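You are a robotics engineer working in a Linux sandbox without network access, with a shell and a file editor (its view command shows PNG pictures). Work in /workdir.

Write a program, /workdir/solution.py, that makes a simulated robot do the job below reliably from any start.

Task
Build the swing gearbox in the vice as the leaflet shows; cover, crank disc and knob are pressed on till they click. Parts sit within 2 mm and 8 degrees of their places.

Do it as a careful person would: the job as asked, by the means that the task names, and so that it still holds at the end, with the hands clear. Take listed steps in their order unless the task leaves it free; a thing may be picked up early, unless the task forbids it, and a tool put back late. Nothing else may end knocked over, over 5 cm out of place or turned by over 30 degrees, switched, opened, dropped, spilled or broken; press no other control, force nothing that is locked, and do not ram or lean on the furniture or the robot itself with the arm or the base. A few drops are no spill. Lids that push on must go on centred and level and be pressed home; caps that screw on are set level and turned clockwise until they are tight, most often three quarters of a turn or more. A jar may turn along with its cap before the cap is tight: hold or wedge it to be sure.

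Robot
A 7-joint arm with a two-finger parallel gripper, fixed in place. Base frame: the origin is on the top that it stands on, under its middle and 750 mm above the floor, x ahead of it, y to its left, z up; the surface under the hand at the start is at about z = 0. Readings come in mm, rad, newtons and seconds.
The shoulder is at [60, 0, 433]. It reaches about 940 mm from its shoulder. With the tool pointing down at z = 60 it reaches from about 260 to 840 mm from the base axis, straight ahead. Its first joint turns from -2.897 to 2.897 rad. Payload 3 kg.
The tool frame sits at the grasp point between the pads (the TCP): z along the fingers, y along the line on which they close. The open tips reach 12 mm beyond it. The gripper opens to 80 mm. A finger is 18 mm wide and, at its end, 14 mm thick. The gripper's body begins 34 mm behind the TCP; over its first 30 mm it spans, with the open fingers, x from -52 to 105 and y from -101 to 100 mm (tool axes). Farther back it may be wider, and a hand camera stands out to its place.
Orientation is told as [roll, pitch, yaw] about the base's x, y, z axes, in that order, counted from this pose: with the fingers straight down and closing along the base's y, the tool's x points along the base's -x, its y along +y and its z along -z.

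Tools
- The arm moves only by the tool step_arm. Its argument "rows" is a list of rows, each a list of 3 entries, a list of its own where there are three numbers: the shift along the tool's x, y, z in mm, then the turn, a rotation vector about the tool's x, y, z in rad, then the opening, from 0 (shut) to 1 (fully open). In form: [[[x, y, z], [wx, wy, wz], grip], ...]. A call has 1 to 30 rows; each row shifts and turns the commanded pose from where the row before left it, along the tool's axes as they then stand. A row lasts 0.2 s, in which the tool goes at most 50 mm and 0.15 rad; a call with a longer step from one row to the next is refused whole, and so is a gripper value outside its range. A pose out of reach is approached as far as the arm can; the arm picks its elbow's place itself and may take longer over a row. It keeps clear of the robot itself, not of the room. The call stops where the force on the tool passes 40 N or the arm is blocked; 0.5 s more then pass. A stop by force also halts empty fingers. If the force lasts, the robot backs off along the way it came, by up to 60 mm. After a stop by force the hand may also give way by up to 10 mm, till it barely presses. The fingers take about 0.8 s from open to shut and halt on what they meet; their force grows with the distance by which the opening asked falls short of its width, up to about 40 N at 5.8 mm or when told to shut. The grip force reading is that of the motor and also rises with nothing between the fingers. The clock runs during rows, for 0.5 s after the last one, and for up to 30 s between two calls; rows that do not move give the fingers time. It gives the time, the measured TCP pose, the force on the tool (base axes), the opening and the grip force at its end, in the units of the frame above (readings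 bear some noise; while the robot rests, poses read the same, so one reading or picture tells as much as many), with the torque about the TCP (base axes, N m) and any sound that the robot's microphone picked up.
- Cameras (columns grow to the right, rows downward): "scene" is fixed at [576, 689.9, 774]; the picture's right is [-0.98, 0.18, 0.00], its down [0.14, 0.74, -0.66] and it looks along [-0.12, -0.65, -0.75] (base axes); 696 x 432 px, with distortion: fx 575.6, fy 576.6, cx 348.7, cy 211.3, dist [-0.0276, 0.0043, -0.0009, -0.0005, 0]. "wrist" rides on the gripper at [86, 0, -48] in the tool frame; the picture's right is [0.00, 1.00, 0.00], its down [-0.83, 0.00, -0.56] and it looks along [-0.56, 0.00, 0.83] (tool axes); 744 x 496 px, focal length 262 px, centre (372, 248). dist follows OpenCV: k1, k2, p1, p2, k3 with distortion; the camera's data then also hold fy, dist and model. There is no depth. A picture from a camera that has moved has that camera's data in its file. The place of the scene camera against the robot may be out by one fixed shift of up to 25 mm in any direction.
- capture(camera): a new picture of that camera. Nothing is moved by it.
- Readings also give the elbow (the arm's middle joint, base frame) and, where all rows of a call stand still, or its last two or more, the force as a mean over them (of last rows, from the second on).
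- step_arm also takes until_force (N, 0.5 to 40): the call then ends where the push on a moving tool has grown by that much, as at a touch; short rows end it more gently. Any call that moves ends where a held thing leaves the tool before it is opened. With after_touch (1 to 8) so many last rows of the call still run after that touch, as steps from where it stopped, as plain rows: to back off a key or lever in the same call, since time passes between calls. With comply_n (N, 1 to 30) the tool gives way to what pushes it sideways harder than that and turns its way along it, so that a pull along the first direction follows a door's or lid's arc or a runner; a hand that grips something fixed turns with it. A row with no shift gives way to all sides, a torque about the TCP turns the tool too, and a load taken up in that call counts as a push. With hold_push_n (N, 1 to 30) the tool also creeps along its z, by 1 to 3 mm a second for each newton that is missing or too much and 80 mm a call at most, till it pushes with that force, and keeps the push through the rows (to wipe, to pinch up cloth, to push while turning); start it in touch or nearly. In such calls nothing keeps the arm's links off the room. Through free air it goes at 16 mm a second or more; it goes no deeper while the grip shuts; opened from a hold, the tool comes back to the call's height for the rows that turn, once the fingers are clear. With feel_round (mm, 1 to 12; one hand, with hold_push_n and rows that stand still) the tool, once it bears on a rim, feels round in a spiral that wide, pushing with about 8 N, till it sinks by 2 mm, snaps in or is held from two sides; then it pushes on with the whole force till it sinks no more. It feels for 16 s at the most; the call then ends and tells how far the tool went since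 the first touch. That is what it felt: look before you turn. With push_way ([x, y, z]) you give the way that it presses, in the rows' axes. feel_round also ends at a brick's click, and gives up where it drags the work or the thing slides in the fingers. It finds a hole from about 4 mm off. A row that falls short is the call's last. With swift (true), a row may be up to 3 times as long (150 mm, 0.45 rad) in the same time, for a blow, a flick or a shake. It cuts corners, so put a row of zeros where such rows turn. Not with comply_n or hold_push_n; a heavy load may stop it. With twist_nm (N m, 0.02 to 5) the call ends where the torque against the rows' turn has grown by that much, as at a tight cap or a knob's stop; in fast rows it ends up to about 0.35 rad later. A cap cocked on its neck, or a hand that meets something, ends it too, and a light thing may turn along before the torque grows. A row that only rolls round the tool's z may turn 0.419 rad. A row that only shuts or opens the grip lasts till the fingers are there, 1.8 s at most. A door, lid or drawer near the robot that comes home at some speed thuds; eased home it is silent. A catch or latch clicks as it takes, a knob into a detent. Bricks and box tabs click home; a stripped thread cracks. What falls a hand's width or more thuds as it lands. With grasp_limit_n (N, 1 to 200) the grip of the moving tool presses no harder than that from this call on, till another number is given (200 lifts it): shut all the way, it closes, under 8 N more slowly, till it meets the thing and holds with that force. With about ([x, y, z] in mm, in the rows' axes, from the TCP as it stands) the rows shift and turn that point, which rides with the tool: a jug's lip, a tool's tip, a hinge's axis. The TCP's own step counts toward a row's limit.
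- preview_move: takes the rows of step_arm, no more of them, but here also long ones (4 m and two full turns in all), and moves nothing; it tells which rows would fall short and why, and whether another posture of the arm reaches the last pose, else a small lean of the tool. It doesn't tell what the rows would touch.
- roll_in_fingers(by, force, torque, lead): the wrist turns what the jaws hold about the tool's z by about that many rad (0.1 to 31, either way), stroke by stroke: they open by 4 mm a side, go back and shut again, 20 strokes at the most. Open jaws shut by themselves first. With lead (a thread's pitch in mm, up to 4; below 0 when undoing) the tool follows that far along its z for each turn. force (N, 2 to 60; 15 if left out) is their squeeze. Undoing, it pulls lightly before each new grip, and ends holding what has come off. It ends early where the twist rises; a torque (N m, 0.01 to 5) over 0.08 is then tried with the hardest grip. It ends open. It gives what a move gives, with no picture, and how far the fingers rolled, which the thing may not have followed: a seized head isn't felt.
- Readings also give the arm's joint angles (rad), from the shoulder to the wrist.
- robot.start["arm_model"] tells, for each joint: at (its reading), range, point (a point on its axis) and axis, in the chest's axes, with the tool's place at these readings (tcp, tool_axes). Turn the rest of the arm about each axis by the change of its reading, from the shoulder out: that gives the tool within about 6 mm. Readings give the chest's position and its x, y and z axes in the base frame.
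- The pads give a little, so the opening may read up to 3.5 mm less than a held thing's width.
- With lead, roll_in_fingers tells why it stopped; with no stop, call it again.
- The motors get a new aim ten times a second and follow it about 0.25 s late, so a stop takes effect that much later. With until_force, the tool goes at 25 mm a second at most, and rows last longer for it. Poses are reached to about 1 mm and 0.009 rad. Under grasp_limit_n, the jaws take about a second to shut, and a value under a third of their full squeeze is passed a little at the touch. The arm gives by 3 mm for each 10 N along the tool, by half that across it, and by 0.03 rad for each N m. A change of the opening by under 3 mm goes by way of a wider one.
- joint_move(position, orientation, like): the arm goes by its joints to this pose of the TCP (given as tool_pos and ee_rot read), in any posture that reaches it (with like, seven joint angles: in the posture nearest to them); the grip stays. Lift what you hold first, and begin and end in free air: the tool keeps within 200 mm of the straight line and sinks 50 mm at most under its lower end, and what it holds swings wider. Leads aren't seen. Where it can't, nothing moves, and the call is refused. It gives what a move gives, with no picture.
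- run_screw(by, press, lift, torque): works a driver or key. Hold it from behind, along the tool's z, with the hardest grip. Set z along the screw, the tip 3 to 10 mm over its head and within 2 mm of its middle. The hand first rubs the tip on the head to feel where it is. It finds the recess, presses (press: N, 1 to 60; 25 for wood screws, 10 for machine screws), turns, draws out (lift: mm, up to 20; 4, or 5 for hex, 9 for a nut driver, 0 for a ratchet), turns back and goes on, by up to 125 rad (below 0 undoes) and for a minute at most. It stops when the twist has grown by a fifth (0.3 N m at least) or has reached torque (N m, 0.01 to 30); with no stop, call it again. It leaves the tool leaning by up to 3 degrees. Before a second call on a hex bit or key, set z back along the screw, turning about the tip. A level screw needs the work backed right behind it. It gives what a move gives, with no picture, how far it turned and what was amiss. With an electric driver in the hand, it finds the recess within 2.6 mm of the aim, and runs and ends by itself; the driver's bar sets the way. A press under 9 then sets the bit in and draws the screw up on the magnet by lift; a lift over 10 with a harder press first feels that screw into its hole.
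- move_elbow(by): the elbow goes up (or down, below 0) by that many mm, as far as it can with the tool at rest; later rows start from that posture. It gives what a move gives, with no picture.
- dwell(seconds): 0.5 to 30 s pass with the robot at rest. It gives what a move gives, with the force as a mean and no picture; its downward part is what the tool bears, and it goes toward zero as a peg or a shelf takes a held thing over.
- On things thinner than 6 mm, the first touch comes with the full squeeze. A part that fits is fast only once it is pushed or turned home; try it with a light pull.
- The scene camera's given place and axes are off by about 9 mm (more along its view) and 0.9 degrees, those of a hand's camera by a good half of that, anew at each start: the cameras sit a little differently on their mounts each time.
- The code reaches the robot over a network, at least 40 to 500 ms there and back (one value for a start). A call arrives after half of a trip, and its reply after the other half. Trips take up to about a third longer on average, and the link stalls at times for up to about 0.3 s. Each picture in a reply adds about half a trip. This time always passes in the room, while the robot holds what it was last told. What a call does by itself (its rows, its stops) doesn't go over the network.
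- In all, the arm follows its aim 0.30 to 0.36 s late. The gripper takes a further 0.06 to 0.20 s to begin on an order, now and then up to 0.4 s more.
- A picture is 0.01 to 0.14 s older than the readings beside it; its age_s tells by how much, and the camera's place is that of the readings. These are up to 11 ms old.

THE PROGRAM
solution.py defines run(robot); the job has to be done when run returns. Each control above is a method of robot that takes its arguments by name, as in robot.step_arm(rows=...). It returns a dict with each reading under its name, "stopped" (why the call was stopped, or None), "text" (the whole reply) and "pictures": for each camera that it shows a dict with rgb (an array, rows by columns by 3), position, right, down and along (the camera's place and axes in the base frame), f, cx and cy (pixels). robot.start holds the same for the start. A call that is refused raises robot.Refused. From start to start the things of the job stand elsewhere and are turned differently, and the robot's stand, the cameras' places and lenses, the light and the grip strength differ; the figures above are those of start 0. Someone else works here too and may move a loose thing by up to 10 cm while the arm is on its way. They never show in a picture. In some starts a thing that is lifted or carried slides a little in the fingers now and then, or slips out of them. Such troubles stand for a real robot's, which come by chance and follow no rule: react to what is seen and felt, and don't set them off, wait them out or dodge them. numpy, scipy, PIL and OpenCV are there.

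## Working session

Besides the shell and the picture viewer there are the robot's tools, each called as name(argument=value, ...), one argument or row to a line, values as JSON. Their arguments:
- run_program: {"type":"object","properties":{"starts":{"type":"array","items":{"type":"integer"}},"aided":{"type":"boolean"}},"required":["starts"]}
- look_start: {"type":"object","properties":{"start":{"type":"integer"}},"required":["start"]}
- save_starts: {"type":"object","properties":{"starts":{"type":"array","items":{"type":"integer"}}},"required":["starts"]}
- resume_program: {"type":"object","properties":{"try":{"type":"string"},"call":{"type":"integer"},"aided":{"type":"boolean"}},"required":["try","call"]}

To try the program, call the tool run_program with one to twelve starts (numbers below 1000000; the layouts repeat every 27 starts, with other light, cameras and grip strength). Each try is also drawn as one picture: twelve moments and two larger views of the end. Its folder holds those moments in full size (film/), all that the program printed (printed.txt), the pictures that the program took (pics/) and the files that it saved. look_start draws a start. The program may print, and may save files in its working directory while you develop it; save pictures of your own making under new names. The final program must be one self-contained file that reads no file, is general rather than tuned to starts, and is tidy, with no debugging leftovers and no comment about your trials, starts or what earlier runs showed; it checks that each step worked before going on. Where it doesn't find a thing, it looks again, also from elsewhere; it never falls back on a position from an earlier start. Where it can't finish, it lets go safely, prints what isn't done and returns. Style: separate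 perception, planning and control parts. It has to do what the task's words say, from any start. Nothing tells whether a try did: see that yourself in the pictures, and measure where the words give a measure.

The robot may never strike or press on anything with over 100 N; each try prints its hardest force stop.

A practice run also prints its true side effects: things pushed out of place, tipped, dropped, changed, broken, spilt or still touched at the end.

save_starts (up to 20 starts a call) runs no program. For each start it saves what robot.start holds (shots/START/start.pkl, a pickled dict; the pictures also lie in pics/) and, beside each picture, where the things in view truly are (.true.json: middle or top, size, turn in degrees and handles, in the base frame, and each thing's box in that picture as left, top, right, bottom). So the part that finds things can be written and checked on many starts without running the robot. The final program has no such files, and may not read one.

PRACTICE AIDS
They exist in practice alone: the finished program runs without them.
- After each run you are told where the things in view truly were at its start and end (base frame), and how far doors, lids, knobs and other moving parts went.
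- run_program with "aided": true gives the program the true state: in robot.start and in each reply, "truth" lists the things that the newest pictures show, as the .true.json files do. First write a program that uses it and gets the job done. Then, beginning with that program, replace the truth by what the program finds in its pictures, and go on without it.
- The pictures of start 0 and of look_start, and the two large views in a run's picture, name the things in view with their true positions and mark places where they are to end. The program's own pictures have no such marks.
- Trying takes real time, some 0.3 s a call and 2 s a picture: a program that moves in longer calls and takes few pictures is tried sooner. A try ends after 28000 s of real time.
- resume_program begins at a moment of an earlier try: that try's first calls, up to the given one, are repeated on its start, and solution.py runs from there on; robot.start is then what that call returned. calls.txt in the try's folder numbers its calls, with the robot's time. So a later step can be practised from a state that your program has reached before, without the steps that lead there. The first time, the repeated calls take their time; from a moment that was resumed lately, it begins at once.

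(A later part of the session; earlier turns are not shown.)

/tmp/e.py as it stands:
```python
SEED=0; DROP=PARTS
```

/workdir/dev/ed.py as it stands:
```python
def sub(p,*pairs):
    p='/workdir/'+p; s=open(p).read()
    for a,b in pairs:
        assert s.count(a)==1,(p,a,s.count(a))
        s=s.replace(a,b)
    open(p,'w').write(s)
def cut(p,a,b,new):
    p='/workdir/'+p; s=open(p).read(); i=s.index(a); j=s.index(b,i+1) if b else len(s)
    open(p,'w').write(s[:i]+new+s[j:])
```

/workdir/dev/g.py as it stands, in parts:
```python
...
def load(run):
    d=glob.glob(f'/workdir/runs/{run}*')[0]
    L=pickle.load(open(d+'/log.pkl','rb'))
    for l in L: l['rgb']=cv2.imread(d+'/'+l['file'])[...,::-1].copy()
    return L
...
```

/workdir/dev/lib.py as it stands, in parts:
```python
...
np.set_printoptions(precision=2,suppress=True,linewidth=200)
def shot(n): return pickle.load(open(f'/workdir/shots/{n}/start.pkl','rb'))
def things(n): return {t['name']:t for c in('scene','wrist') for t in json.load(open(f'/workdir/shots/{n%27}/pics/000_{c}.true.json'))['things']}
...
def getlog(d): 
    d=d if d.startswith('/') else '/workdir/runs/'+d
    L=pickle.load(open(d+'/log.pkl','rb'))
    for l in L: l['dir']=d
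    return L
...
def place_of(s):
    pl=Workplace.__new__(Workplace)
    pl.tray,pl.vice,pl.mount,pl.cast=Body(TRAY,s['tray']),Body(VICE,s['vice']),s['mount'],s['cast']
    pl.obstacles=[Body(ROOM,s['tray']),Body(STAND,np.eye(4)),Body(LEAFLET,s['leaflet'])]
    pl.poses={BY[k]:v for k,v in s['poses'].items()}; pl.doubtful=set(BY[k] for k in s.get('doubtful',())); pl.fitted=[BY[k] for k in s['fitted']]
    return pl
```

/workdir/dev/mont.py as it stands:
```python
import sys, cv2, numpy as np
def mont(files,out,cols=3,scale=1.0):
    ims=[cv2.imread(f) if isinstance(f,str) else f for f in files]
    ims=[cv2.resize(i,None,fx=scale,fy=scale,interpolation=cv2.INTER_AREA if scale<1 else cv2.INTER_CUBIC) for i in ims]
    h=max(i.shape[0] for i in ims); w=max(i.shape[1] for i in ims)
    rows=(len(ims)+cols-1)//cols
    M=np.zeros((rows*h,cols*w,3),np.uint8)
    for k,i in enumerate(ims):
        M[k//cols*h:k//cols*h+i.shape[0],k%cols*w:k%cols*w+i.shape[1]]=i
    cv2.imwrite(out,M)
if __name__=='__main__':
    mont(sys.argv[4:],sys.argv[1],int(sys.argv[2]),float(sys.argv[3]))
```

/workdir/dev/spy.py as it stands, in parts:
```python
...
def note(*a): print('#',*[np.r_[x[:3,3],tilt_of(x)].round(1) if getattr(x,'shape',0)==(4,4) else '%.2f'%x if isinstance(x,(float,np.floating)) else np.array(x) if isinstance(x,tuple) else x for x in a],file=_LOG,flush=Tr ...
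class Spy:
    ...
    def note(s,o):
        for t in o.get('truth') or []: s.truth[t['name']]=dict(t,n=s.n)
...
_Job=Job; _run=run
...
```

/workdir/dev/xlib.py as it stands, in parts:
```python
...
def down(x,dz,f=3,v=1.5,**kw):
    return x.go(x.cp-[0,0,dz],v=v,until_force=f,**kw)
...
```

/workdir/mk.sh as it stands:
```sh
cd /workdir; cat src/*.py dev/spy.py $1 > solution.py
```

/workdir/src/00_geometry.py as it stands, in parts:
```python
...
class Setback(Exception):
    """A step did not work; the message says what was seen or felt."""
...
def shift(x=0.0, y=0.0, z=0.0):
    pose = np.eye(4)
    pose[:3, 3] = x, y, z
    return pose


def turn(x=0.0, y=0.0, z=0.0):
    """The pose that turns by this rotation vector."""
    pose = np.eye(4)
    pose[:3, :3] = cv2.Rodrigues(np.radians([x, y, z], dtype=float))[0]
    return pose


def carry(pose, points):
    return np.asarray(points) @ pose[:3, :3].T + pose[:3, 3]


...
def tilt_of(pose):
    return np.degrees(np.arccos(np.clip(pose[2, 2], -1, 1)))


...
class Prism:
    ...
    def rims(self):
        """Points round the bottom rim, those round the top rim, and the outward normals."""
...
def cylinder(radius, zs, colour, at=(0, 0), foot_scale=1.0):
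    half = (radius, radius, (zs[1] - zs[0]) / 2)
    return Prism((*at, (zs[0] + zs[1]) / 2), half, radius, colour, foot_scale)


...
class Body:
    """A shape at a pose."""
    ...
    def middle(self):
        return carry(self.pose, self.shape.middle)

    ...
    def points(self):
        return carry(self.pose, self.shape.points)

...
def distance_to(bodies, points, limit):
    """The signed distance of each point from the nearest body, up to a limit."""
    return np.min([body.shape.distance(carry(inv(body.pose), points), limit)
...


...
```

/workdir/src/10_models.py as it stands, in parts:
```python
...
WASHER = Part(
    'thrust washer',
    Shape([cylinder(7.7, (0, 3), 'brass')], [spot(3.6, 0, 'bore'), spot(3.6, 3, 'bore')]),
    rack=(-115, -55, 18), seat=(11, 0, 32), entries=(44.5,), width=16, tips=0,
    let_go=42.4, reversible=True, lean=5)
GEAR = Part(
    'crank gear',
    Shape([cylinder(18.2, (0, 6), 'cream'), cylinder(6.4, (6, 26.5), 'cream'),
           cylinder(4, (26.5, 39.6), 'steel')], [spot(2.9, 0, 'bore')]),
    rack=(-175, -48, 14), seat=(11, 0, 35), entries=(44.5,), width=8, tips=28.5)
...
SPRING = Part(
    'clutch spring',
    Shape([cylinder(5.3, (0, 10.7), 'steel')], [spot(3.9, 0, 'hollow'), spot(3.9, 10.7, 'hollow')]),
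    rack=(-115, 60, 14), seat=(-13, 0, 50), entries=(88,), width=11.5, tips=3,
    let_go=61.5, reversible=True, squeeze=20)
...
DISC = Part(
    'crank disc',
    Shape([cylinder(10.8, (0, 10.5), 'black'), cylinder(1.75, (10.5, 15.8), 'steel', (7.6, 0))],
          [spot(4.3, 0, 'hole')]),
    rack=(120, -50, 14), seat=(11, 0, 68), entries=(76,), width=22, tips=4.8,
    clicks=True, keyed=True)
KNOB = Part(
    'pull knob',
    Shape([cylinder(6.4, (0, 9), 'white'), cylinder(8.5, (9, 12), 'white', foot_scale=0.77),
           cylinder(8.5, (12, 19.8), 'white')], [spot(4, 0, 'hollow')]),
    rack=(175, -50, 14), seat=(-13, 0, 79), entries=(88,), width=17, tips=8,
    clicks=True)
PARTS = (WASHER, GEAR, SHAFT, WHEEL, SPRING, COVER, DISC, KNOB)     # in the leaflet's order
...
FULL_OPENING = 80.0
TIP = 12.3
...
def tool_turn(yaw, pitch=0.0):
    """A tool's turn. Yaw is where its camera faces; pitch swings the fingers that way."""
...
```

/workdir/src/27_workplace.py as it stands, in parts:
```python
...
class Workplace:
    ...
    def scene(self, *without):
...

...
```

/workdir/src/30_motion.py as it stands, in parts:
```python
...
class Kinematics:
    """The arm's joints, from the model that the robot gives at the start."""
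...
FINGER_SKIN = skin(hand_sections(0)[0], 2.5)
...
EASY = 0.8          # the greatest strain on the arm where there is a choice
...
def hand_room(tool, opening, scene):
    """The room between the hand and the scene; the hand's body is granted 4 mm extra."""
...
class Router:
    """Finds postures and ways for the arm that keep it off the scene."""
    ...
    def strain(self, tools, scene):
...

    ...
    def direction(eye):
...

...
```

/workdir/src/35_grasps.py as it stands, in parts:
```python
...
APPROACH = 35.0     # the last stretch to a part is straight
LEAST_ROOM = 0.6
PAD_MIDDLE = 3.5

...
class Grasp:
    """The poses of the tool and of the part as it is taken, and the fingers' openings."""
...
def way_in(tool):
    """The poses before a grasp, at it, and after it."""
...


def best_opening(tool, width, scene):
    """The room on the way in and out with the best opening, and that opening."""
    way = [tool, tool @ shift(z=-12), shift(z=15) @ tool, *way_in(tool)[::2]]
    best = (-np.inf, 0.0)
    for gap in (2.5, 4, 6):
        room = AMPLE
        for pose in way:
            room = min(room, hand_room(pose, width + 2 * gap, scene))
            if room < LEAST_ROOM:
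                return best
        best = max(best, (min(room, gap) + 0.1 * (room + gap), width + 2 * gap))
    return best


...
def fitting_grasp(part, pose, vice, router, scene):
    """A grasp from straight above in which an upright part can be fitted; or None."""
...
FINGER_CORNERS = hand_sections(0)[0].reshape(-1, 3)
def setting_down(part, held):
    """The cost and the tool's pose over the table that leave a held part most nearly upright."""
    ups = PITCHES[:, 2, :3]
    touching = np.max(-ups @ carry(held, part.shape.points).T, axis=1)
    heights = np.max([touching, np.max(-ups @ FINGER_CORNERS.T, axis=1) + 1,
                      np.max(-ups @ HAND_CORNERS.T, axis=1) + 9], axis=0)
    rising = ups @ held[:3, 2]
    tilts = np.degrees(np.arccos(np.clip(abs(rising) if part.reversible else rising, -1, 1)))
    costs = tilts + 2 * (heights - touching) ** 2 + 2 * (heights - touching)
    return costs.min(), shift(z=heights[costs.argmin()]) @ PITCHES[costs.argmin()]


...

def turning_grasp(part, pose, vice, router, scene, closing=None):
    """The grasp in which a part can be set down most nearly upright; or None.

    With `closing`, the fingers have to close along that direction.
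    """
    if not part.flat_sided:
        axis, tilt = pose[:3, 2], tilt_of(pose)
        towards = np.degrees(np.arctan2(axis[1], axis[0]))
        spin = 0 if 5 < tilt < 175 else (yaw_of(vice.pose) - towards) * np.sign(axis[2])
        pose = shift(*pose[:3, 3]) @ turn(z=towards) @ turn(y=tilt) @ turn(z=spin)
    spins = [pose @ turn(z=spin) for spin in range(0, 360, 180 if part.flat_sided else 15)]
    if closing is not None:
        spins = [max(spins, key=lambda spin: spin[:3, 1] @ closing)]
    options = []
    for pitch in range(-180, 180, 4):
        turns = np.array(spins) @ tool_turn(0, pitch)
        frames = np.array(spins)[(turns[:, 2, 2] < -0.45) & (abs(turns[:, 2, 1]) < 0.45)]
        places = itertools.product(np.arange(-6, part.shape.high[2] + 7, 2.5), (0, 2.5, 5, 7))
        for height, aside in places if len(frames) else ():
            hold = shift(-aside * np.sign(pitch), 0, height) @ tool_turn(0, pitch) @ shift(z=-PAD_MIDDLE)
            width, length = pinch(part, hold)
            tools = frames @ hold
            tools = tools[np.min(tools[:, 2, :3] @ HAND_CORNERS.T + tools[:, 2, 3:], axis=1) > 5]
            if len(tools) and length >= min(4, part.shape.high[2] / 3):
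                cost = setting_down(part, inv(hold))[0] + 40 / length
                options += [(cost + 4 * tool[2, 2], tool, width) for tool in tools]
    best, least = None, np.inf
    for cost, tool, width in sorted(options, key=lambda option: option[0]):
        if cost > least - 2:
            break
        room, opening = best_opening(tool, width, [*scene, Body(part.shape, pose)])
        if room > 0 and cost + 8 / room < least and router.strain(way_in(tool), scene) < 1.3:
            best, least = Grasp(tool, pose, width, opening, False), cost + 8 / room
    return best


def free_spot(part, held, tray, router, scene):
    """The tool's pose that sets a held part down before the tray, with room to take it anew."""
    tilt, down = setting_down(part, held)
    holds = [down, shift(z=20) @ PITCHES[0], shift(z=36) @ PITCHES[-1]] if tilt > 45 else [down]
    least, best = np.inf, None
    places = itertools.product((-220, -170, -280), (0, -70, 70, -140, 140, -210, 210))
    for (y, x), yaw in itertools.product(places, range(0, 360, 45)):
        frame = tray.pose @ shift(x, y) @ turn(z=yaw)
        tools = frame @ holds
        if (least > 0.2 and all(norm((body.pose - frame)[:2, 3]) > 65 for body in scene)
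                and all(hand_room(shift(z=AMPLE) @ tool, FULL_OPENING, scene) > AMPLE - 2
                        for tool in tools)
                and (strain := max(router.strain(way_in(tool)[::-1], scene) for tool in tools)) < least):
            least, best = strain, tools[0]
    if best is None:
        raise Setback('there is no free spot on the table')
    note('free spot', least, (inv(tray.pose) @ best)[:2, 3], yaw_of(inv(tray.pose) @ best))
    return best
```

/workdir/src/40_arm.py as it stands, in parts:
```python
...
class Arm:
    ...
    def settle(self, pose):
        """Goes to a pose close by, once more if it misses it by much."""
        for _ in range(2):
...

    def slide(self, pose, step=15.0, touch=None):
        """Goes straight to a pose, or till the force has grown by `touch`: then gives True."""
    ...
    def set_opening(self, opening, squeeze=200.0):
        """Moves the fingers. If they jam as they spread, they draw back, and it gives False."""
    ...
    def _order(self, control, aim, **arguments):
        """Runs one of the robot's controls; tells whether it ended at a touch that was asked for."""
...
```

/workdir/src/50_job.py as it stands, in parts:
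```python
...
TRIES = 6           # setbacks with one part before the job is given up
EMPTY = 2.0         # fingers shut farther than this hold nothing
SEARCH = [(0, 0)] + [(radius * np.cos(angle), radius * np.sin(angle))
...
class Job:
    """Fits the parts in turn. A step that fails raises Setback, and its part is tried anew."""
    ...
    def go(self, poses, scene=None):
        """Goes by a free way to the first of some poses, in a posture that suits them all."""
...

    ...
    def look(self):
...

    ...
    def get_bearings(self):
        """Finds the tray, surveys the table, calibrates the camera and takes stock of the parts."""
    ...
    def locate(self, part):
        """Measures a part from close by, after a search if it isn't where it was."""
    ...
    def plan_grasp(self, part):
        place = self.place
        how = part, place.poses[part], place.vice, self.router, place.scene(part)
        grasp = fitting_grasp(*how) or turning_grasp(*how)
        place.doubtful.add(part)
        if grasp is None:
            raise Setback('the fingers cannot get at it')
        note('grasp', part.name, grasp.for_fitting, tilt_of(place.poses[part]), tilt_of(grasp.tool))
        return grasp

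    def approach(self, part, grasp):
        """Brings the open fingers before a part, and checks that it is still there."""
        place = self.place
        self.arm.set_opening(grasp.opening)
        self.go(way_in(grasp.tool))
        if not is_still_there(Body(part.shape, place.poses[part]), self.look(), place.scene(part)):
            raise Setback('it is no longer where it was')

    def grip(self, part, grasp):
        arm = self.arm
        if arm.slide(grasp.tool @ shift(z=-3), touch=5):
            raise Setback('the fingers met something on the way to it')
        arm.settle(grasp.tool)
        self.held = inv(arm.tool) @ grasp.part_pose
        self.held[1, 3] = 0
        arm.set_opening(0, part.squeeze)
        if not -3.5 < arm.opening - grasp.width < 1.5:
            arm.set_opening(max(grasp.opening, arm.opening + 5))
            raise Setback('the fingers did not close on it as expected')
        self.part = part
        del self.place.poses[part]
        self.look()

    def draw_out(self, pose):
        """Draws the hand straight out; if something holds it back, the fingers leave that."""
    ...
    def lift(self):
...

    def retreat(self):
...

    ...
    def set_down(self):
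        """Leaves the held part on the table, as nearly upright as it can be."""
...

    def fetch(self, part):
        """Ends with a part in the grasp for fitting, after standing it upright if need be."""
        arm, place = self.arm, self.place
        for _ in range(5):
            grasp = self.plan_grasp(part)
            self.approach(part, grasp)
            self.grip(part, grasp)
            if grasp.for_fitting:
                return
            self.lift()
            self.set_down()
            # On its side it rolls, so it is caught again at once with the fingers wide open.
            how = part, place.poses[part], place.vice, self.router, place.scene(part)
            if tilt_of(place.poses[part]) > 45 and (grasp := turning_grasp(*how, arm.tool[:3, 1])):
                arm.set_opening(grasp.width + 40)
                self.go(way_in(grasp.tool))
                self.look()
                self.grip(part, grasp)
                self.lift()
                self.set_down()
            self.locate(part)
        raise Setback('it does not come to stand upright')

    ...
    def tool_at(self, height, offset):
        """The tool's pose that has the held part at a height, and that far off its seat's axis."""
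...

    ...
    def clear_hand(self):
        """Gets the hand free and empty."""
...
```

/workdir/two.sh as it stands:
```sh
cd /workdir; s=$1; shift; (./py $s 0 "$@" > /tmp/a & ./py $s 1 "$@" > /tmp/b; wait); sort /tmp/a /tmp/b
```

View /workdir/v/a.png

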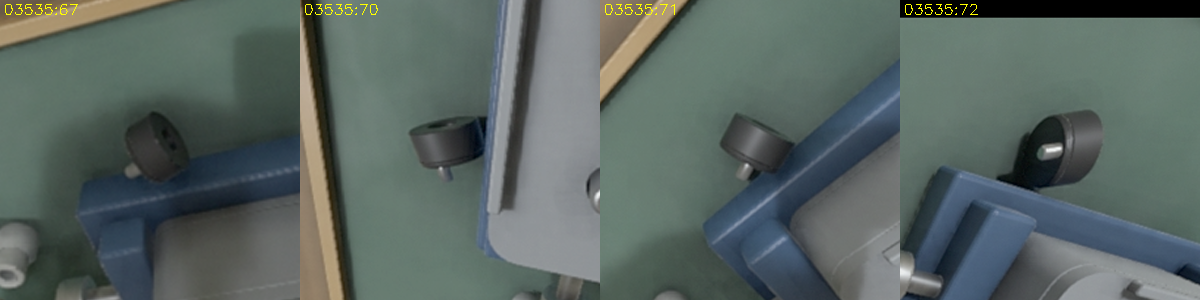

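```bash
cd /workdir && cat > /tmp/e1.py <<'E'
from ed import *
sub('src/35_grasps.py',
('''def turning_grasp(part, pose, vice, router, scene, closing=None):
    """The grasp in which a part can be set down most nearly upright; or None.

    With `closing`, the fingers have to close along that direction.
    """
''','''def cheapest_grasp(options, body, router, scene):
    """The best of some (cost, tool's pose, width) that hand and arm have room for; or None."""
    best, least = None, np.inf
    for cost, tool, width in sorted(options, key=lambda option: option[0]):
        if cost > least - 2:
            break
        room, opening = best_opening(tool, width, [*scene, body])
        if room > 0 and cost + 8 / room < least and router.strain(way_in(tool), scene) < 1.3:
            best, least = Grasp(tool, body.pose, width, opening, False), cost + 8 / room
    return best


def turning_grasp(part, pose, vice, router, scene, level=False):
    """The grasp in which a part can be set down most nearly upright; or None.

    With `level`, the fingers close on a part that lies on its side from the same height.
    """
'''),
('''180 if part.flat_sided else 15)]
    if closing is not None:
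        spins = [max(spins, key=lambda spin: spin[:3, 1] @ closing)]
''','''180 if part.flat_sided or level else 15)]
'''),
('''for tool in tools]
    best, least = None, np.inf
    for cost, tool, width in sorted(options, key=lambda option: option[0]):
        if cost > least - 2:
            break
        room, opening = best_opening(tool, width, [*scene, Body(part.shape, pose)])
        if room > 0 and cost + 8 / room < least and router.strain(way_in(tool), scene) < 1.3:
            best, least = Grasp(tool, pose, width, opening, False), cost + 8 / room
    return best
''','''for tool in tools]
    return cheapest_grasp(options, Body(part.shape, pose), router, scene)


def freeing_grasp(part, pose, router, scene):
    """Any firm grasp, across a part or end on, that gets it out of a tight spot; or None."""
    body, options = Body(part.shape, pose), []
    across = [(pose @ turn(z=spin))[:3, 1] for spin in range(0, 360, 90 if part.flat_sided else 10)]
    closings = [line for line in (pose[:3, 2], -pose[:3, 2], *across) if abs(line[2]) < 0.6]
    for line, pitch, aside in itertools.product(closings, range(-45, 46, 15), range(-6, 7, 3)):
        yaw, slope = np.degrees([np.arctan2(-line[0], line[1]), np.arcsin(line[2])])
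        frame = shift(*body.middle) @ turn(z=yaw) @ turn(x=slope) @ tool_turn(0, pitch) @ shift(aside)
        x, y, z = carry(inv(frame), body.points).T
        for bite in (2.2, 4, 6, 8, 11, 14) if abs(x).min() < 7 else ():
            tips = z[abs(x) < 7].min() + bite
            near, firm = (y[(abs(x) < 9 + margin) & (z < tips + margin)] for margin in (1.5, -2))
            if np.ptp(firm) > max(np.ptp(near) - 0.2, 2.5):
                tool = frame @ shift(0, (near.min() + near.max()) / 2, tips - TIP)
                options.append((20 / bite + abs(aside) / 2 + 8 * tool[2, 2], tool, np.ptp(near)))
    return cheapest_grasp(options, body, router, scene)
'''),
('+ 2 * (heights - touching)\n','+ 2 * (heights - touching) + 1 + ups[:, 2]\n'),
('    for gap in (2.5, 4, 6):\n','    for gap in np.minimum((2.5, 4, 6), (FULL_OPENING - width) / 2):\n'))
sub('src/50_job.py',
('''        how = part, place.poses[part], place.vice, self.router, place.scene(part)
        grasp = fitting_grasp(*how) or turning_grasp(*how)
''','''        pose, scene = place.poses[part], place.scene(part)
        grasp = (fitting_grasp(part, pose, place.vice, self.router, scene)
                 or turning_grasp(part, pose, place.vice, self.router, scene)
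                 or freeing_grasp(part, pose, self.router, scene))
'''),
('turning_grasp(*how, arm.tool[:3, 1])','turning_grasp(*how, level=True)'),
('self.held[1, 3] = 0\n','self.held[1, 3] = (inv(grasp.tool) @ grasp.part_pose)[1, 3]\n'),
('EMPTY = 2.0 ','EMPTY = 0.8 '))
E
./py /tmp/e1.py; cat > dev/t_mc.py <<'E'
from lib import *
from collections import defaultdict
rng=np.random.default_rng(int(sys.argv[1])); R=defaultdict(list)
def rest_tilts(p):
    pts=p.shape.points-p.shape.middle; a=np.arange(0,180.1,1); h=np.array([-carry(turn(y=t),pts)[:,2].min() for t in a])
    return [a[i] for i in range(181) if h[i]<=h[max(0,i-3):i+4].min()]
for p in PARTS[int(sys.argv[1])::2]:
  for k in range(int(sys.argv[2])):
    d='035_start%d'%rng.choice([28,29,30,33,35]); L=getlog(d); l=[l for l in L if l['state']][0]; pl=place_of(l['state']); Ro=Router(Kinematics(pickle.load(open(l['dir']+'/start.pkl','rb'))),pl.tray)
    pl.fitted=list(PARTS[:PARTS.index(p)]); sc=pl.scene(p); t=rng.choice(rest_tilts(p))
    while True:
        yaw=rng.uniform(0,360); P=pl.tray.pose@shift(rng.uniform(-130,130),rng.uniform(-90,90))@turn(z=yaw)@turn(y=t)
        P=shift(z=pl.tray.pose[2,3]+8.1-carry(P,p.shape.points)[:,2].min())@P
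        free=lambda P: distance_to(sc,carry(P,p.shape.points),5).min()>0
        if free(P): break
    v=P[:3,1] if 5<t<175 else turn(z=rng.uniform(0,360))[:3,0]
    while free(shift(*v*.5)@P): P=shift(*v*.5)@P
    t0=time.time(); r='F' if fitting_grasp(p,P,pl.vice,Ro,sc) else 'T' if turning_grasp(p,P,pl.vice,Ro,sc) else 'R' if freeing_grasp(p,P,Ro,sc) else '-'
    R[p.name,t].append((r,time.time()-t0))
    if r=='-': print('  none',p.name,t,carry(inv(pl.tray.pose)@P,p.shape.middle).round(),round(yaw))
for k,v in R.items(): print(*k,''.join(sorted(x[0] for x in v)),'%.0fs'%max(x[1] for x in v))
E
time sh two.sh t_mc.py 30
```

```text
Still running in the background as job /tmp/bash_jobs.1000/09696d461fc2 (pid 7844).
```

```bash
cd /workdir && kill -- -$(cat /tmp/bash_jobs.1000/09696d461fc2/pid); cat /tmp/a /tmp/b; cat > /tmp/e1.py <<'E'
from ed import *
sub('dev/t_mc.py',("    while free(shift(*v*.5)@P): P=shift(*v*.5)@P\n","    for _ in range(900):\n        if not free(shift(*v*.5)@P): break\n        P=shift(*v*.5)@P\n"),("    if r=='-': print","    print(p.name,t,r,'%.0f'%(time.time()-t0),file=open('/tmp/prog','a'))\n    if r=='-': print"))
E
./py /tmp/e1.py; rm -f /tmp/prog; time timeout 500 sh two.sh t_mc.py 12; wc -l /tmp/prog
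```

```text
  none gearbox cover 180.0 [89. 32. 14.] 84
  none pull knob 80.0 [71.  1. 16.] 60
  none pull knob 80.0 [ 3. 46. 16.] 159
  none pull knob 80.0 [ 43. -47.  16.] 67
crank gear 113.0 TTTTTTTTTT 12s
crank gear 0.0 FFFFFFFFFFFFT 2s
crank gear 180.0 TTTTTTT 5s
worm wheel 0.0 FFFFFFFFF 1s
worm wheel 90.0 RTTTTTTTTT 15s
worm wheel 180.0 TTTTTTTTTTT 18s
gearbox cover 0.0 FFFFRRRTTTT 9s
gearbox cover 90.0 RRTTTTTTTT 9s
gearbox cover 180.0 -RRTTTTTT 8s
pull knob 180.0 TTTTTTTTT 18s
pull knob 0.0 FFFFFFFFF 2s
pull knob 80.0 ---TTTTTTTTT 26s
62 /tmp/prog
real	8m20.003s
user	0m0.002s
sys	0m0.003s
```

```bash
cd /workdir && pkill -f t_mc.py; grep -v -e gear -e wheel -e knob /tmp/prog | tr '\n' ';'; cat > /tmp/t.py <<'E'
from lib import *
for p in PARTS:
    pts=p.shape.points-p.shape.middle; a=np.arange(0,180.1,1); h=np.array([-carry(turn(y=t),pts)[:,2].min() for t in a])
    print(p.name,[a[i] for i in range(181) if h[i]<=h[max(0,i-3):i+4].min()])
E
./py /tmp/t.py
```

```text
thrust washer 90.0 T 1;thrust washer 180.0 R 86;thrust washer 0.0 F 1;thrust washer 90.0 T 3;thrust washer 180.0 R 64;thrust washer 0.0 R 67;thrust washer 180.0 R 79;thrust washer 90.0 R 16;thrust washer 0.0 - 84;thrust washer 90.0 T 2;thrust washer 180.0 R 73;thrust washer 90.0 - 18;clutch shaft 93.0 T 1;clutch shaft 180.0 T 1;thrust washer [np.float64(0.0), np.float64(90.0), np.float64(180.0)]
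crank gear [np.float64(0.0), np.float64(113.0), np.float64(180.0)]
clutch shaft [np.float64(0.0), np.float64(93.0), np.float64(180.0)]
worm wheel [np.float64(0.0), np.float64(90.0), np.float64(180.0)]
clutch spring [np.float64(0.0), np.float64(90.0), np.float64(180.0)]
gearbox cover [np.float64(0.0), np.float64(90.0), np.float64(180.0)]
crank disc [np.float64(0.0), np.float64(90.0), np.float64(180.0)]
pull knob [np.float64(0.0), np.float64(80.0), np.float64(180.0)]
```

```bash
cd /workdir && cat > /tmp/e1.py <<'E'
from ed import *
sub('src/35_grasps.py',
('''    best, least = None, np.inf
    for cost, tool, width in sorted(options, key=lambda option: option[0]):
''','''    tips = [carry(tool, (FINGER_CORNERS[:12] + (0, width / 2 + 2.5, 0)) * (1, side, 1))
            for _, tool, width in options for side in (1, -1)]
    roomy = distance_to(scene, np.reshape(tips, (-1, 24, 3)), 1).min(1) >= LEAST_ROOM
    best, least = None, np.inf
    for cost, tool, width in sorted(itertools.compress(options, roomy), key=lambda option: option[0]):
'''))
E
./py /tmp/e1.py; sed -i 's/for p in PARTS\[int(sys.argv\[1\])::2\]/for p in [PARTS[int(c)] for c in sys.argv[3]][int(sys.argv[1])::2]/; s/t=rng.choice(rest_tilts(p))/t=rng.choice(rest_tilts(p)[:3-p.reversible])/' dev/t_mc.py; time timeout 560 sh two.sh t_mc.py 24 0246
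```

```text
  none clutch shaft 93.0 [85. 75. 13.] 312
  none clutch spring 90.0 [-32. -43.  13.] 310
  none clutch spring 90.0 [-52.  87.  13.] 316
  none clutch spring 90.0 [117.  72.  13.] 240
  none clutch spring 90.0 [67.  8. 13.] 71
  none crank disc 0.0 [ 7. 48. 13.] 202
  none thrust washer 0.0 [-46.  44.  10.] 242
  none thrust washer 90.0 [ 14. -41.  16.] 296
  none thrust washer 90.0 [-66. -28.  16.] 221
  none thrust washer 90.0 [143.   8.  16.] 320
  none thrust washer 90.0 [67. 23. 16.] 63
  none thrust washer 90.0 [84. -3. 16.] 199
clutch shaft 0.0 FFFFFFFT 5s
clutch shaft 180.0 TTTTTTTT 6s
clutch shaft 93.0 -TTTTTTT 4s
clutch spring 0.0 FFRTTTTTTTTT 3s
clutch spring 90.0 ----RRRRRRRR 1s
crank disc 0.0 -FFFFTTTT 3s
crank disc 180.0 TTTTTTT 4s
crank disc 90.0 RTTTTTTT 3s
thrust washer 0.0 -FFRRRRR 2s
thrust washer 90.0 -----RRRTTTTTTTT 1s
real	1m44.132s
user	2m28.619s
sys	0m10.859s
```

```bash
cd /workdir && cat > /tmp/e1.py <<'E'
from ed import *
sub('src/35_grasps.py',
('''def free_spot(''','''def dragging_stroke(part, pose, router, scene):
    """Poses in which the shut fingertips come down on a part and drag it into the open; or None."""
    def openness(step):
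        ring = (*body.middle[:2], floor) + 20 * step + cylinder(20, (4, 4), None).rims[0]
        return distance_to(scene, [ring, ring + (0, 0, 15)], 15).mean()

    body = Body(part.shape, pose)
    floor, top = body.points[:, 2].min(), body.points[:, 2].max()
    summit = body.points[body.points[:, 2] > top - 1.5].mean(0)
    steps = sorted((turn(z=way)[:3, 0] for way in range(0, 360, 15)), key=openness, reverse=True)
    for step in steps:
        trail = [body.points + (0, 0, 1.5) + length * step for length in (4, 10, 16, 22)]
        if distance_to(scene, trail, 1).min() < 0:
            continue
        for pitch, ahead, yaw in itertools.product((0, -20, 20), (0, 4, 8), range(0, 360, 15)):
            tool = shift(*summit + ahead * step) @ tool_turn(yaw, pitch) @ shift(z=-TIP)
            stroke = [tool @ shift(z=-APPROACH), tool, *(shift(*step * n) @ tool for n in (12, 25))]
            if (all(hand_room(each, 0, scene) > LEAST_ROOM for each in stroke[1:] + stroke[:1])
                    and router.strain(stroke, scene) < EASY):
                return stroke
    return None


def free_spot('''))
sub('src/50_job.py',
('''        if grasp is None:
            raise Setback('the fingers cannot get at it')
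        note('grasp', part.name, grasp.for_fitting, tilt_of(place.poses[part]), tilt_of(grasp.tool))
        return grasp
''','''        if grasp: note('grasp', part.name, grasp.for_fitting, tilt_of(place.poses[part]), tilt_of(grasp.tool), grasp.width)
        return grasp

    def drag(self, part):
        """Drags a part that the fingers cannot get round into the open."""
        arm, place = self.arm, self.place
        stroke = dragging_stroke(part, place.poses[part], self.router, place.scene(part))
        if stroke is None:
            raise Setback('the fingers cannot get at it')
        note('DRAG', part.name, stroke[1], stroke[-1])
        arm.set_opening(0)
        self.go(stroke)
        if (arm.slide(stroke[1] @ shift(z=-4), touch=3)
                or not arm.slide(stroke[1] @ shift(z=4), step=1, touch=2)):
            raise Setback('the fingertips do not meet it as expected')
        arm.slide(stroke[-1] @ inv(stroke[1]) @ shift(z=-1) @ arm.tool, step=2, touch=8)
        self.retreat()
'''),
('''        for _ in range(5):
            grasp = self.plan_grasp(part)
            self.approach(part, grasp)
            self.grip(part, grasp)
            if grasp.for_fitting:
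                return
            self.lift()
            self.set_down()
            # On its side it rolls, so it is caught again at once with the fingers wide open.
            how = part, place.poses[part], place.vice, self.router, place.scene(part)
            if tilt_of(place.poses[part]) > 45 and (grasp := turning_grasp(*how, level=True)):
                arm.set_opening(grasp.width + 40)
                self.go(way_in(grasp.tool))
                self.look()
                self.grip(part, grasp)
                self.lift()
                self.set_down()
            self.locate(part)
''','''        for _ in range(6):
            if grasp := self.plan_grasp(part):
                self.approach(part, grasp)
                self.grip(part, grasp)
                if grasp.for_fitting:
                    return
                self.stand_up(part)
            else:
                self.drag(part)
            self.locate(part)
'''),
('''    def fetch(self, part):
        """Ends with a part in the grasp for fitting, after standing it upright if need be."""
        arm, place = self.arm, self.place
''','''    def stand_up(self, part):
        """Sets the held part down. If it is then on its side, it is caught again before it rolls off."""
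        place = self.place
        self.lift()
        self.set_down()
        how = part, place.poses[part], place.vice, self.router, place.scene(part)
        if tilt_of(place.poses[part]) > 45 and (grasp := turning_grasp(*how, level=True)):
            self.arm.set_opening(grasp.width + 40)
            self.go(way_in(grasp.tool))
            self.look()
            self.grip(part, grasp)
            self.lift()
            self.set_down()

    def fetch(self, part):
        """Ends with a part in the grasp for fitting, after standing it upright if need be."""
'''))
E
./py /tmp/e1.py; cat > dev/x_drag.py <<'E'


def _run(spy):
    job=Job(spy); job.get_bearings(); arm,pl=job.arm,job.place
    def say(part,w): t=spy.truth[part.name]; print(part.name,w,carry(inv(pl.tray.pose),t['centre']).round(),t.get('tilt',0))
    for part in (WASHER,SPRING,DISC,KNOB,GEAR):
        try:
            job.clear_hand()
            if part in (WASHER,SPRING):
                job.fetch(part); job.lift(); job.set_down()
            job.locate(part); say(part,'before')
            for k in range(2):
                job.drag(part); job.locate(part); say(part,'after')
        except Setback as e: print(part.name,e)
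E
sh mk.sh dev/x_drag.py
```

```text
(no output)
```

run_program(
  starts=[35],
  aided=true,
)

```text
start 35: the program ran to its end; ended at 355 s after 221 calls; force stops 0; side effects: none; picture: runs/036_start35/film.png
truly, at the start (base frame, mm): thrust washer middle [565.0, -210.0, 20.0], turned -180.0 degrees; crank gear middle [516.0, -393.0, 21.0], turned 81.0 degrees; clutch shaft middle [565.0, -270.0, 42.0], turned -180.0 degrees; worm wheel middle [625.0, -285.0, 20.0], turned -180.0 degrees; clutch spring middle [565.0, -325.0, 20.0], turned 180.0 degrees; gearbox cover middle [305.0, -305.0, 21.0], turned 180.0 degrees; crank disc middle [387.0, -182.0, 18.0], turned -96.0 degrees; pull knob middle [354.0, -252.0, 19.0], turned 100.0 degrees; gearbox housing middle [442.0, -265.0, 35.0], turned 180.0 degrees; gearbox tray middle [450.0, -265.0, 11.0], turned 180.0 degrees
truly, at the end (base frame, mm): thrust washer middle [455.0, -46.0, 2.0], turned 100.0 degrees; crank gear middle [522.0, -401.0, 21.0], turned 81.0 degrees; clutch shaft middle [565.0, -270.0, 42.0], turned 180.0 degrees; worm wheel middle [625.0, -285.0, 20.0], turned -180.0 degrees; clutch spring middle [389.0, -43.0, 5.0], turned 98.0 degrees; gearbox cover middle [305.0, -305.0, 21.0], turned -180.0 degrees; crank disc middle [384.0, -182.0, 18.0], turned -78.0 degrees; pull knob middle [354.0, -252.0, 19.0], turned 101.0 degrees; gearbox housing middle [442.0, -265.0, 35.0], turned -180.0 degrees; gearbox tray middle [450.0, -265.0, 11.0], turned -180.0 degrees; gearbox leaflet middle [418.0, -549.0, 133.0], turned -174.0 degrees
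thrust washer before [  -0. -219.    2.] 0
thrust washer after [  -1. -219.    2.] 0
thrust washer after [  -5. -219.    2.] 0
clutch spring before [  70. -221.    6.] 0
clutch spring after [  70. -220.    6.] 0
clutch spring after [  61. -223.    5.] 90
crank disc before [ 63. -84.  18.] 15
crank disc after [ 65. -83.  18.] 15
crank disc after [ 66. -84.  18.] 15
pull knob before [ 96. -14.  19.] 180
pull knob after [ 96. -14.  19.] 180
pull knob after [ 96. -14.  19.] 180
crank gear before [-66. 128.  21.] 0
crank gear after [-50. 136.  21.] 0
crank gear after [-72. 136.  21.] 0
```

```bash
cd /workdir && grep -e DRAG -e "drag/slide" runs/036_start35/notes.txt | cut -c1-130
```

```text
# DRAG thrust washer [450.3 -46.7  15.2 180. ] [475.3 -46.7  15.2 180. ]
42 72s _run/drag/slide [   0.6 -219.5   20.3] y-180 F [-0.  0. -0.] w 0.0 q3 -0.0 
43 74s _run/drag/slide [   0.1 -218.6   15.5] y-180 F [ 0. -0.  1.] w 0.0 q3 -0.0 stopped in row 7: the force on the tool changed 
44 75s _run/drag/slide [  -4.8 -219.    15.7] y-180 F [-1. -1.  0.] w 0.0 q3 -0.0 stopped in row 4: the force on the tool changed 
# DRAG thrust washer [450.7 -46.4  15.2 180. ] [475.7 -46.4  15.2 180. ]
55 91s _run/drag/slide [  -0.7 -218.8   19.6] y180 F [ 0.  0. -0.] w 0.0 q3 0.0 
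56 93s _run/drag/slide [  -0.  -219.6   15.4] y180 F [ 1. -0.  0.] w 0.0 q3 0.0 stopped in row 7: the force on the tool changed by
57 95s _run/drag/slide [ -13.8 -218.8   15.5] y180 F [-0. -1. -0.] w 0.0 q3 0.0 stopped in row 9: the force on the tool changed by
# DRAG clutch spring [379.8 -46.   22.9 180. ] [404.8 -46.   22.9 180. ]
99 163s _run/drag/slide [  70.8 -219.7   27.6] y180 F [ 0.  0. -0.] w 0.0 q3 0.0 
100 165s _run/drag/slide [  70.6 -219.4   23.4] y-180 F [-0. -0. -0.] w 0.0 q3 0.0 stopped in row 7: the force on the tool changed
101 168s _run/drag/slide [  45.8 -219.8   22.7] y180 F [-0.  0.  0.] w 0.0 q3 0.0 
# DRAG clutch spring [379.7 -46.2  22.9 180. ] [404.7 -46.2  22.9 180. ]
112 188s _run/drag/slide [  70.7 -219.5   28.2] y-180 F [-1. -0. -0.] w 0.0 q3 0.0 
113 190s _run/drag/slide [  70.8 -219.5   23.4] y-180 F [-0.  1.  0.] w 0.0 q3 0.0 stopped in row 6: the force on the tool changed
114 193s _run/drag/slide [  46.2 -219.5   22.8] y-180 F [ 0. -1. -0.] w 0.0 q3 0.0 
# DRAG crank disc [ 386.4 -186.3   36.1  180. ] [ 368.7 -204.    36.1  180. ]
132 220s _run/drag/slide [ 63.1 -79.3  39.8] y180 F [ 0.  0. -1.] w 0.1 q3 -0.0 
133 222s _run/drag/slide [ 63.6 -78.7  36.9] y180 F [-0. -1.  1.] w 0.1 q3 -0.0 stopped in row 5: the force on the tool changed by
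134 225s _run/drag/slide [ 81.1 -61.   35.4] y180 F [ 1. -0.  0.] w 0.1 q3 -0.0 
# DRAG crank disc [ 385.5 -188.5   36.2  180. ] [ 367.8 -206.2   36.2  180. ]
145 241s _run/drag/slide [ 64.9 -76.9  40.1] y180 F [-1.  0.  0.] w 0.0 q3 -0.0 
146 243s _run/drag/slide [ 64.1 -76.8  37.2] y180 F [0. 0. 0.] w 0.0 q3 -0.0 stopped in row 7: the force on the tool changed by as
147 246s _run/drag/slide [ 82.9 -59.1  35.7] y180 F [ 0. -0.  0.] w 0.0 q3 -0.0 
# DRAG pull knob [ 354.2 -252.2   41.5  180. ] [ 330.1 -245.7   41.5  180. ]
165 271s _run/drag/slide [ 96.5 -13.   45.9] y-180 F [-0.  0.  0.] w 0.2 q3 -0.0 
166 273s _run/drag/slide [ 95.7 -13.3  41.6] y-180 F [-0.  1.  0.] w 0.2 q3 -0.0 stopped in row 7: the force on the tool changed b
167 275s _run/drag/slide [105.2 -15.5  44.4] y-180 F [-0.  0.  2.] w 0.2 q3 -0.0 stopped in row 7: the force on the tool changed b
# DRAG pull knob [ 353.8 -252.1   41.4  180. ] [ 329.6 -245.6   41.4  180. ]
178 291s _run/drag/slide [ 96.7 -13.7  46.9] y180 F [0. 0. 1.] w 0.0 q3 0.0 
179 293s _run/drag/slide [ 96.2 -13.4  41.2] y180 F [-0.  0.  1.] w 0.0 q3 0.0 stopped in row 7: the force on the tool changed by 
180 295s _run/drag/slide [103.9 -15.   44. ] y180 F [1. 0. 5.] w 0.0 q3 0.0 stopped in row 7: the force on the tool changed by as 
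# DRAG crank gear [ 515.9 -393.6   51.8  180. ] [ 494.2 -406.1   51.8  180. ]
198 319s _run/drag/slide [-65.7 127.4  56.5] y-120 F [ 1.  0. -0.] w 0.0 q3 -0.2 
199 321s _run/drag/slide [-65.7 127.9  53.3] y-120 F [ 0. -0.  0.] w 0.0 q3 -0.2 stopped in row 5: the force on the tool changed b
200 324s _run/drag/slide [-44.3 141.4  53.3] y-120 F [1. 0. 4.] w 0.0 q3 -0.2 
# DRAG crank gear [ 500.1 -401.4   51.8  180. ] [ 525.1 -401.4   51.8  180. ]
211 340s _run/drag/slide [-49.3 135.9  56.3] y-120 F [ 0.  0. -0.] w 0.0 q3 -0.2 
212 342s _run/drag/slide [-49.7 136.   53.4] y-120 F [1. 0. 1.] w 0.0 q3 -0.2 stopped in row 6: the force on the tool changed by a
213 345s _run/drag/slide [-75.2 136.2  53.3] y-120 F [-1. -1.  3.] w 0.0 q3 -0.2 
```

```bash
cd /workdir && cat > /tmp/e1.py <<'E'
from ed import *
cut('src/35_grasps.py','def dragging_stroke(','def free_spot(','''def shoving_stroke(part, pose, router, scene):
    """Poses in which the shut fingers come down by a part and shove it into the open; or None."""
    def openness(frame):
        ring = carry(frame, cylinder(20, (3, 18), None, at=(SHOVE, 0)).rims[:2])
        return distance_to(scene, ring + (0, 0, 3), 6).mean()

    body = Body(part.shape, pose)
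    foot = shift(*body.middle[:2], body.points[:, 2].min())
    fingers = np.vstack([FINGER_SKIN, FINGER_SKIN * (1, -1, 1)])
    for frame in sorted((foot @ turn(z=way) for way in range(0, 360, 10)), key=openness, reverse=True):
        points = carry(inv(frame), body.points)
        trail = [points + (length, 0, 1.5) for length in np.linspace(4, SHOVE, 6)]
        if distance_to(scene, carry(frame, trail), 1).min() < -2.5:
            continue
        for aside, pitch, rise, yaw in itertools.product(
                (0, 5, -5, 10, -10), (0, -20, 20), (1.5, 6.5), (0, 180, 90, 270)):
            tool = shift(y=aside) @ tool_turn(yaw, pitch) @ shift(z=-TIP)
            tool = shift(z=rise - carry(tool, fingers)[:, 2].min()) @ tool
            x, y, z = carry(tool, fingers).T
            low = z < points[:, 2].max() - 1
            if not (low & (abs(y) < 1.5)).any():
                continue
            start, end = (frame @ shift(points[:, 0].min() - x[low].max() + length) @ tool
                          for length in (-2.5, SHOVE))
            stroke = [shift(z=APPROACH) @ start, start, (start + end) / 2, end]
            if (all(hand_room(each, 0, scene) > LEAST_ROOM for each in stroke[::-1])
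                    and router.strain(stroke, scene) < EASY):
                return stroke
    return None


''')
sub('src/35_grasps.py',('LEAST_ROOM = 0.6\n','SHOVE = 25.0        # how far a part is shoved out of a tight spot\nLEAST_ROOM = 0.6\n'))
cut('src/50_job.py','    def drag(self','    def approach(','''    def shove(self, part):
        """Shoves a part that the fingers cannot get round into the open."""
        arm, place = self.arm, self.place
        stroke = shoving_stroke(part, place.poses[part], self.router, place.scene(part))
        if stroke is None:
            raise Setback('the fingers cannot get at it')
        _, start, _, end = stroke
        note('SHOVE', part.name, start, end)
        arm.set_opening(0)
        self.go(stroke)
        if arm.slide(shift(z=3) @ start, touch=4):
            raise Setback('the fingers met something on the way to it')
        arm.settle(start)
        arm.slide(end, step=3, touch=3)
        self.draw_out(shift(z=APPROACH) @ arm.aim)

''')
sub('src/50_job.py',('self.drag(part)','self.shove(part)'))
sub('dev/x_drag.py',('job.drag(','job.shove('))
sub('dev/t_mc.py',("Ro,sc) else '-'","Ro,sc) else 'S' if shoving_stroke(p,P,Ro,sc) else '-'"))
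E
./py /tmp/e1.py; sh mk.sh dev/x_drag.py; time timeout 500 sh two.sh t_mc.py 24 0246
```

```text
  none clutch spring 90.0 [67.  8. 13.] 71
  none crank disc 0.0 [ 7. 48. 13.] 202
  none thrust washer 0.0 [-46.  44.  10.] 242
  none thrust washer 90.0 [67. 23. 16.] 63
  none thrust washer 90.0 [84. -3. 16.] 199
clutch shaft 0.0 FFFFFFFT 6s
clutch shaft 180.0 TTTTTTTT 7s
clutch shaft 93.0 STTTTTTT 5s
clutch spring 0.0 FFRTTTTTTTTT 4s
clutch spring 90.0 -RRRRRRRRSSS 11s
crank disc 0.0 -FFFFTTTT 10s
crank disc 180.0 TTTTTTT 4s
crank disc 90.0 RTTTTTTT 3s
thrust washer 0.0 -FFRRRRR 11s
thrust washer 90.0 --RRRSSSTTTTTTTT 15s
real	2m28.776s
user	4m18.601s
sys	0m14.230s
```

run_program(
  starts=[35],
  aided=true,
)

```text
start 35: the program ran to its end; ended at 444 s after 268 calls; force stops 0; side effects: none; picture: runs/037_start35/film.png
truly, at the start (base frame, mm): thrust washer middle [565.0, -210.0, 20.0], turned -180.0 degrees; crank gear middle [516.0, -393.0, 21.0], turned 81.0 degrees; clutch shaft middle [565.0, -270.0, 42.0], turned -180.0 degrees; worm wheel middle [625.0, -285.0, 20.0], turned -180.0 degrees; clutch spring middle [565.0, -325.0, 20.0], turned 180.0 degrees; gearbox cover middle [305.0, -305.0, 21.0], turned 180.0 degrees; crank disc middle [387.0, -182.0, 18.0], turned -96.0 degrees; pull knob middle [354.0, -252.0, 19.0], turned 100.0 degrees; gearbox housing middle [442.0, -265.0, 35.0], turned 180.0 degrees; gearbox tray middle [450.0, -265.0, 11.0], turned 180.0 degrees
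truly, at the end (base frame, mm): thrust washer middle [481.0, -46.0, 2.0], turned 112.0 degrees; crank gear middle [599.0, -394.0, 21.0], turned 75.0 degrees; clutch shaft middle [565.0, -270.0, 42.0], turned 180.0 degrees; worm wheel middle [625.0, -285.0, 20.0], turned 180.0 degrees; clutch spring middle [431.0, -46.0, 6.0], turned 22.0 degrees; gearbox cover middle [305.0, -305.0, 21.0], turned -180.0 degrees; crank disc middle [394.0, -201.0, 16.0], turned -90.0 degrees; pull knob middle [350.0, -249.0, 19.0], turned 117.0 degrees; gearbox housing middle [442.0, -265.0, 35.0], turned -180.0 degrees; gearbox tray middle [450.0, -265.0, 11.0], turned -180.0 degrees; gearbox leaflet middle [418.0, -549.0, 133.0], turned -174.0 degrees
thrust washer before [  -1. -220.    2.] 0
thrust washer after [ -29. -220.    2.] 0
thrust washer after [ -31. -220.    2.] 0
clutch spring before [  70. -220.    6.] 0
clutch spring after [  44. -220.    6.] 0
clutch spring after [  19. -220.    6.] 0
crank disc before [ 63. -84.  18.] 15
crank disc after [ 81. -69.  16.] 0
crank disc after [ 56. -65.  16.] 0
pull knob before [ 96. -14.  19.] 180
pull knob after [ 92. -36.  19.] 180
pull knob after [100. -17.  19.] 180
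crank gear before [-66. 127.  21.] 0
crank gear after [-107.  128.   21.] 0
crank gear after [-149.  128.   21.] 0
```

```bash
cd /workdir && cat > /tmp/e1.py <<'E'
from ed import *
sub('src/35_grasps.py',('(0, 180, 90, 270)):','(90, 270, 0, 180)):'),
('''            stroke = [shift(z=APPROACH) @ start, start, (start + end) / 2, end]
            if (all(hand_room(each, 0, scene) > LEAST_ROOM for each in stroke[::-1])''','''            stroke = [up @ start, start, (start + end) / 2, end, up @ end]
            if (all(hand_room(each, 0, scene) > LEAST_ROOM for each in np.roll(stroke, -1, axis=0))'''),
('''    fingers = np.vstack([FINGER_SKIN, FINGER_SKIN * (1, -1, 1)])
''','''    up = shift(z=np.ptp(body.points[:, 2]) + 25)
    fingers = np.vstack([FINGER_SKIN, FINGER_SKIN * (1, -1, 1)])
'''))
sub('src/50_job.py',('_, start, _, end = stroke','_, start, _, end, away = stroke'),
('''        self.draw_out(shift(z=APPROACH) @ arm.aim)

    def approach''','''        place.poses[part] = end @ inv(start) @ place.poses[part]
        self.draw_out(away @ inv(end) @ arm.aim)

    def approach'''))
E
./py /tmp/e1.py; cat > dev/drops2.py <<'E'


_bring=_Job.bring; _dropped=set()
def bring(job,part):
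    if part in _dropped or part not in job.todrop: return _bring(job,part)
    _dropped.add(part); arm,pl,rng=job.arm,job.place,job.rng; job.lift()
    goal=job.tool_at(part.hover+12,(0,0)); way=(goal-arm.tool)[:3,3]*(1,1,0); D=norm(way)
    f=rng.uniform(0.1,1-(75 if part in (WASHER,SPRING) else 25)/max(D,90))
    job.go([shift(*way*f+(0,0,max(0,goal[2,3]-arm.tool[2,3])))@arm.tool])
    v=(way/D*rng.uniform(3,12)@arm.tool[:3,:3]).tolist(); g=min(1,(arm.opening+8)/80)
    arm._order(arm.robot.step_arm,arm.aim@shift(*np.multiply(v,4)),rows=[[v,[0,0,0],0]]+[[v,[0,0,0],g]]*3)
    arm.grip=g; arm.robot.dwell(seconds=0.5); arm.set_opening(0); raise Setback('DROP')
_Job.bring=bring
_build=_Job.build
def build(job):
    s=job.arm.robot.start; job.rng=np.random.default_rng(int(s['pictures']['wrist']['rgb'].astype(int).sum())+SEED)
    job.todrop=[PARTS[i] for i in job.rng.choice(8,NDROP,replace=False)]; _build(job)
_Job.build=build
E
echo "SEED=0; NDROP=4; TRIES=5" > /tmp/e.py; sh mk.sh "dev/drops2.py /tmp/e.py"
```

```text
(no output)
```

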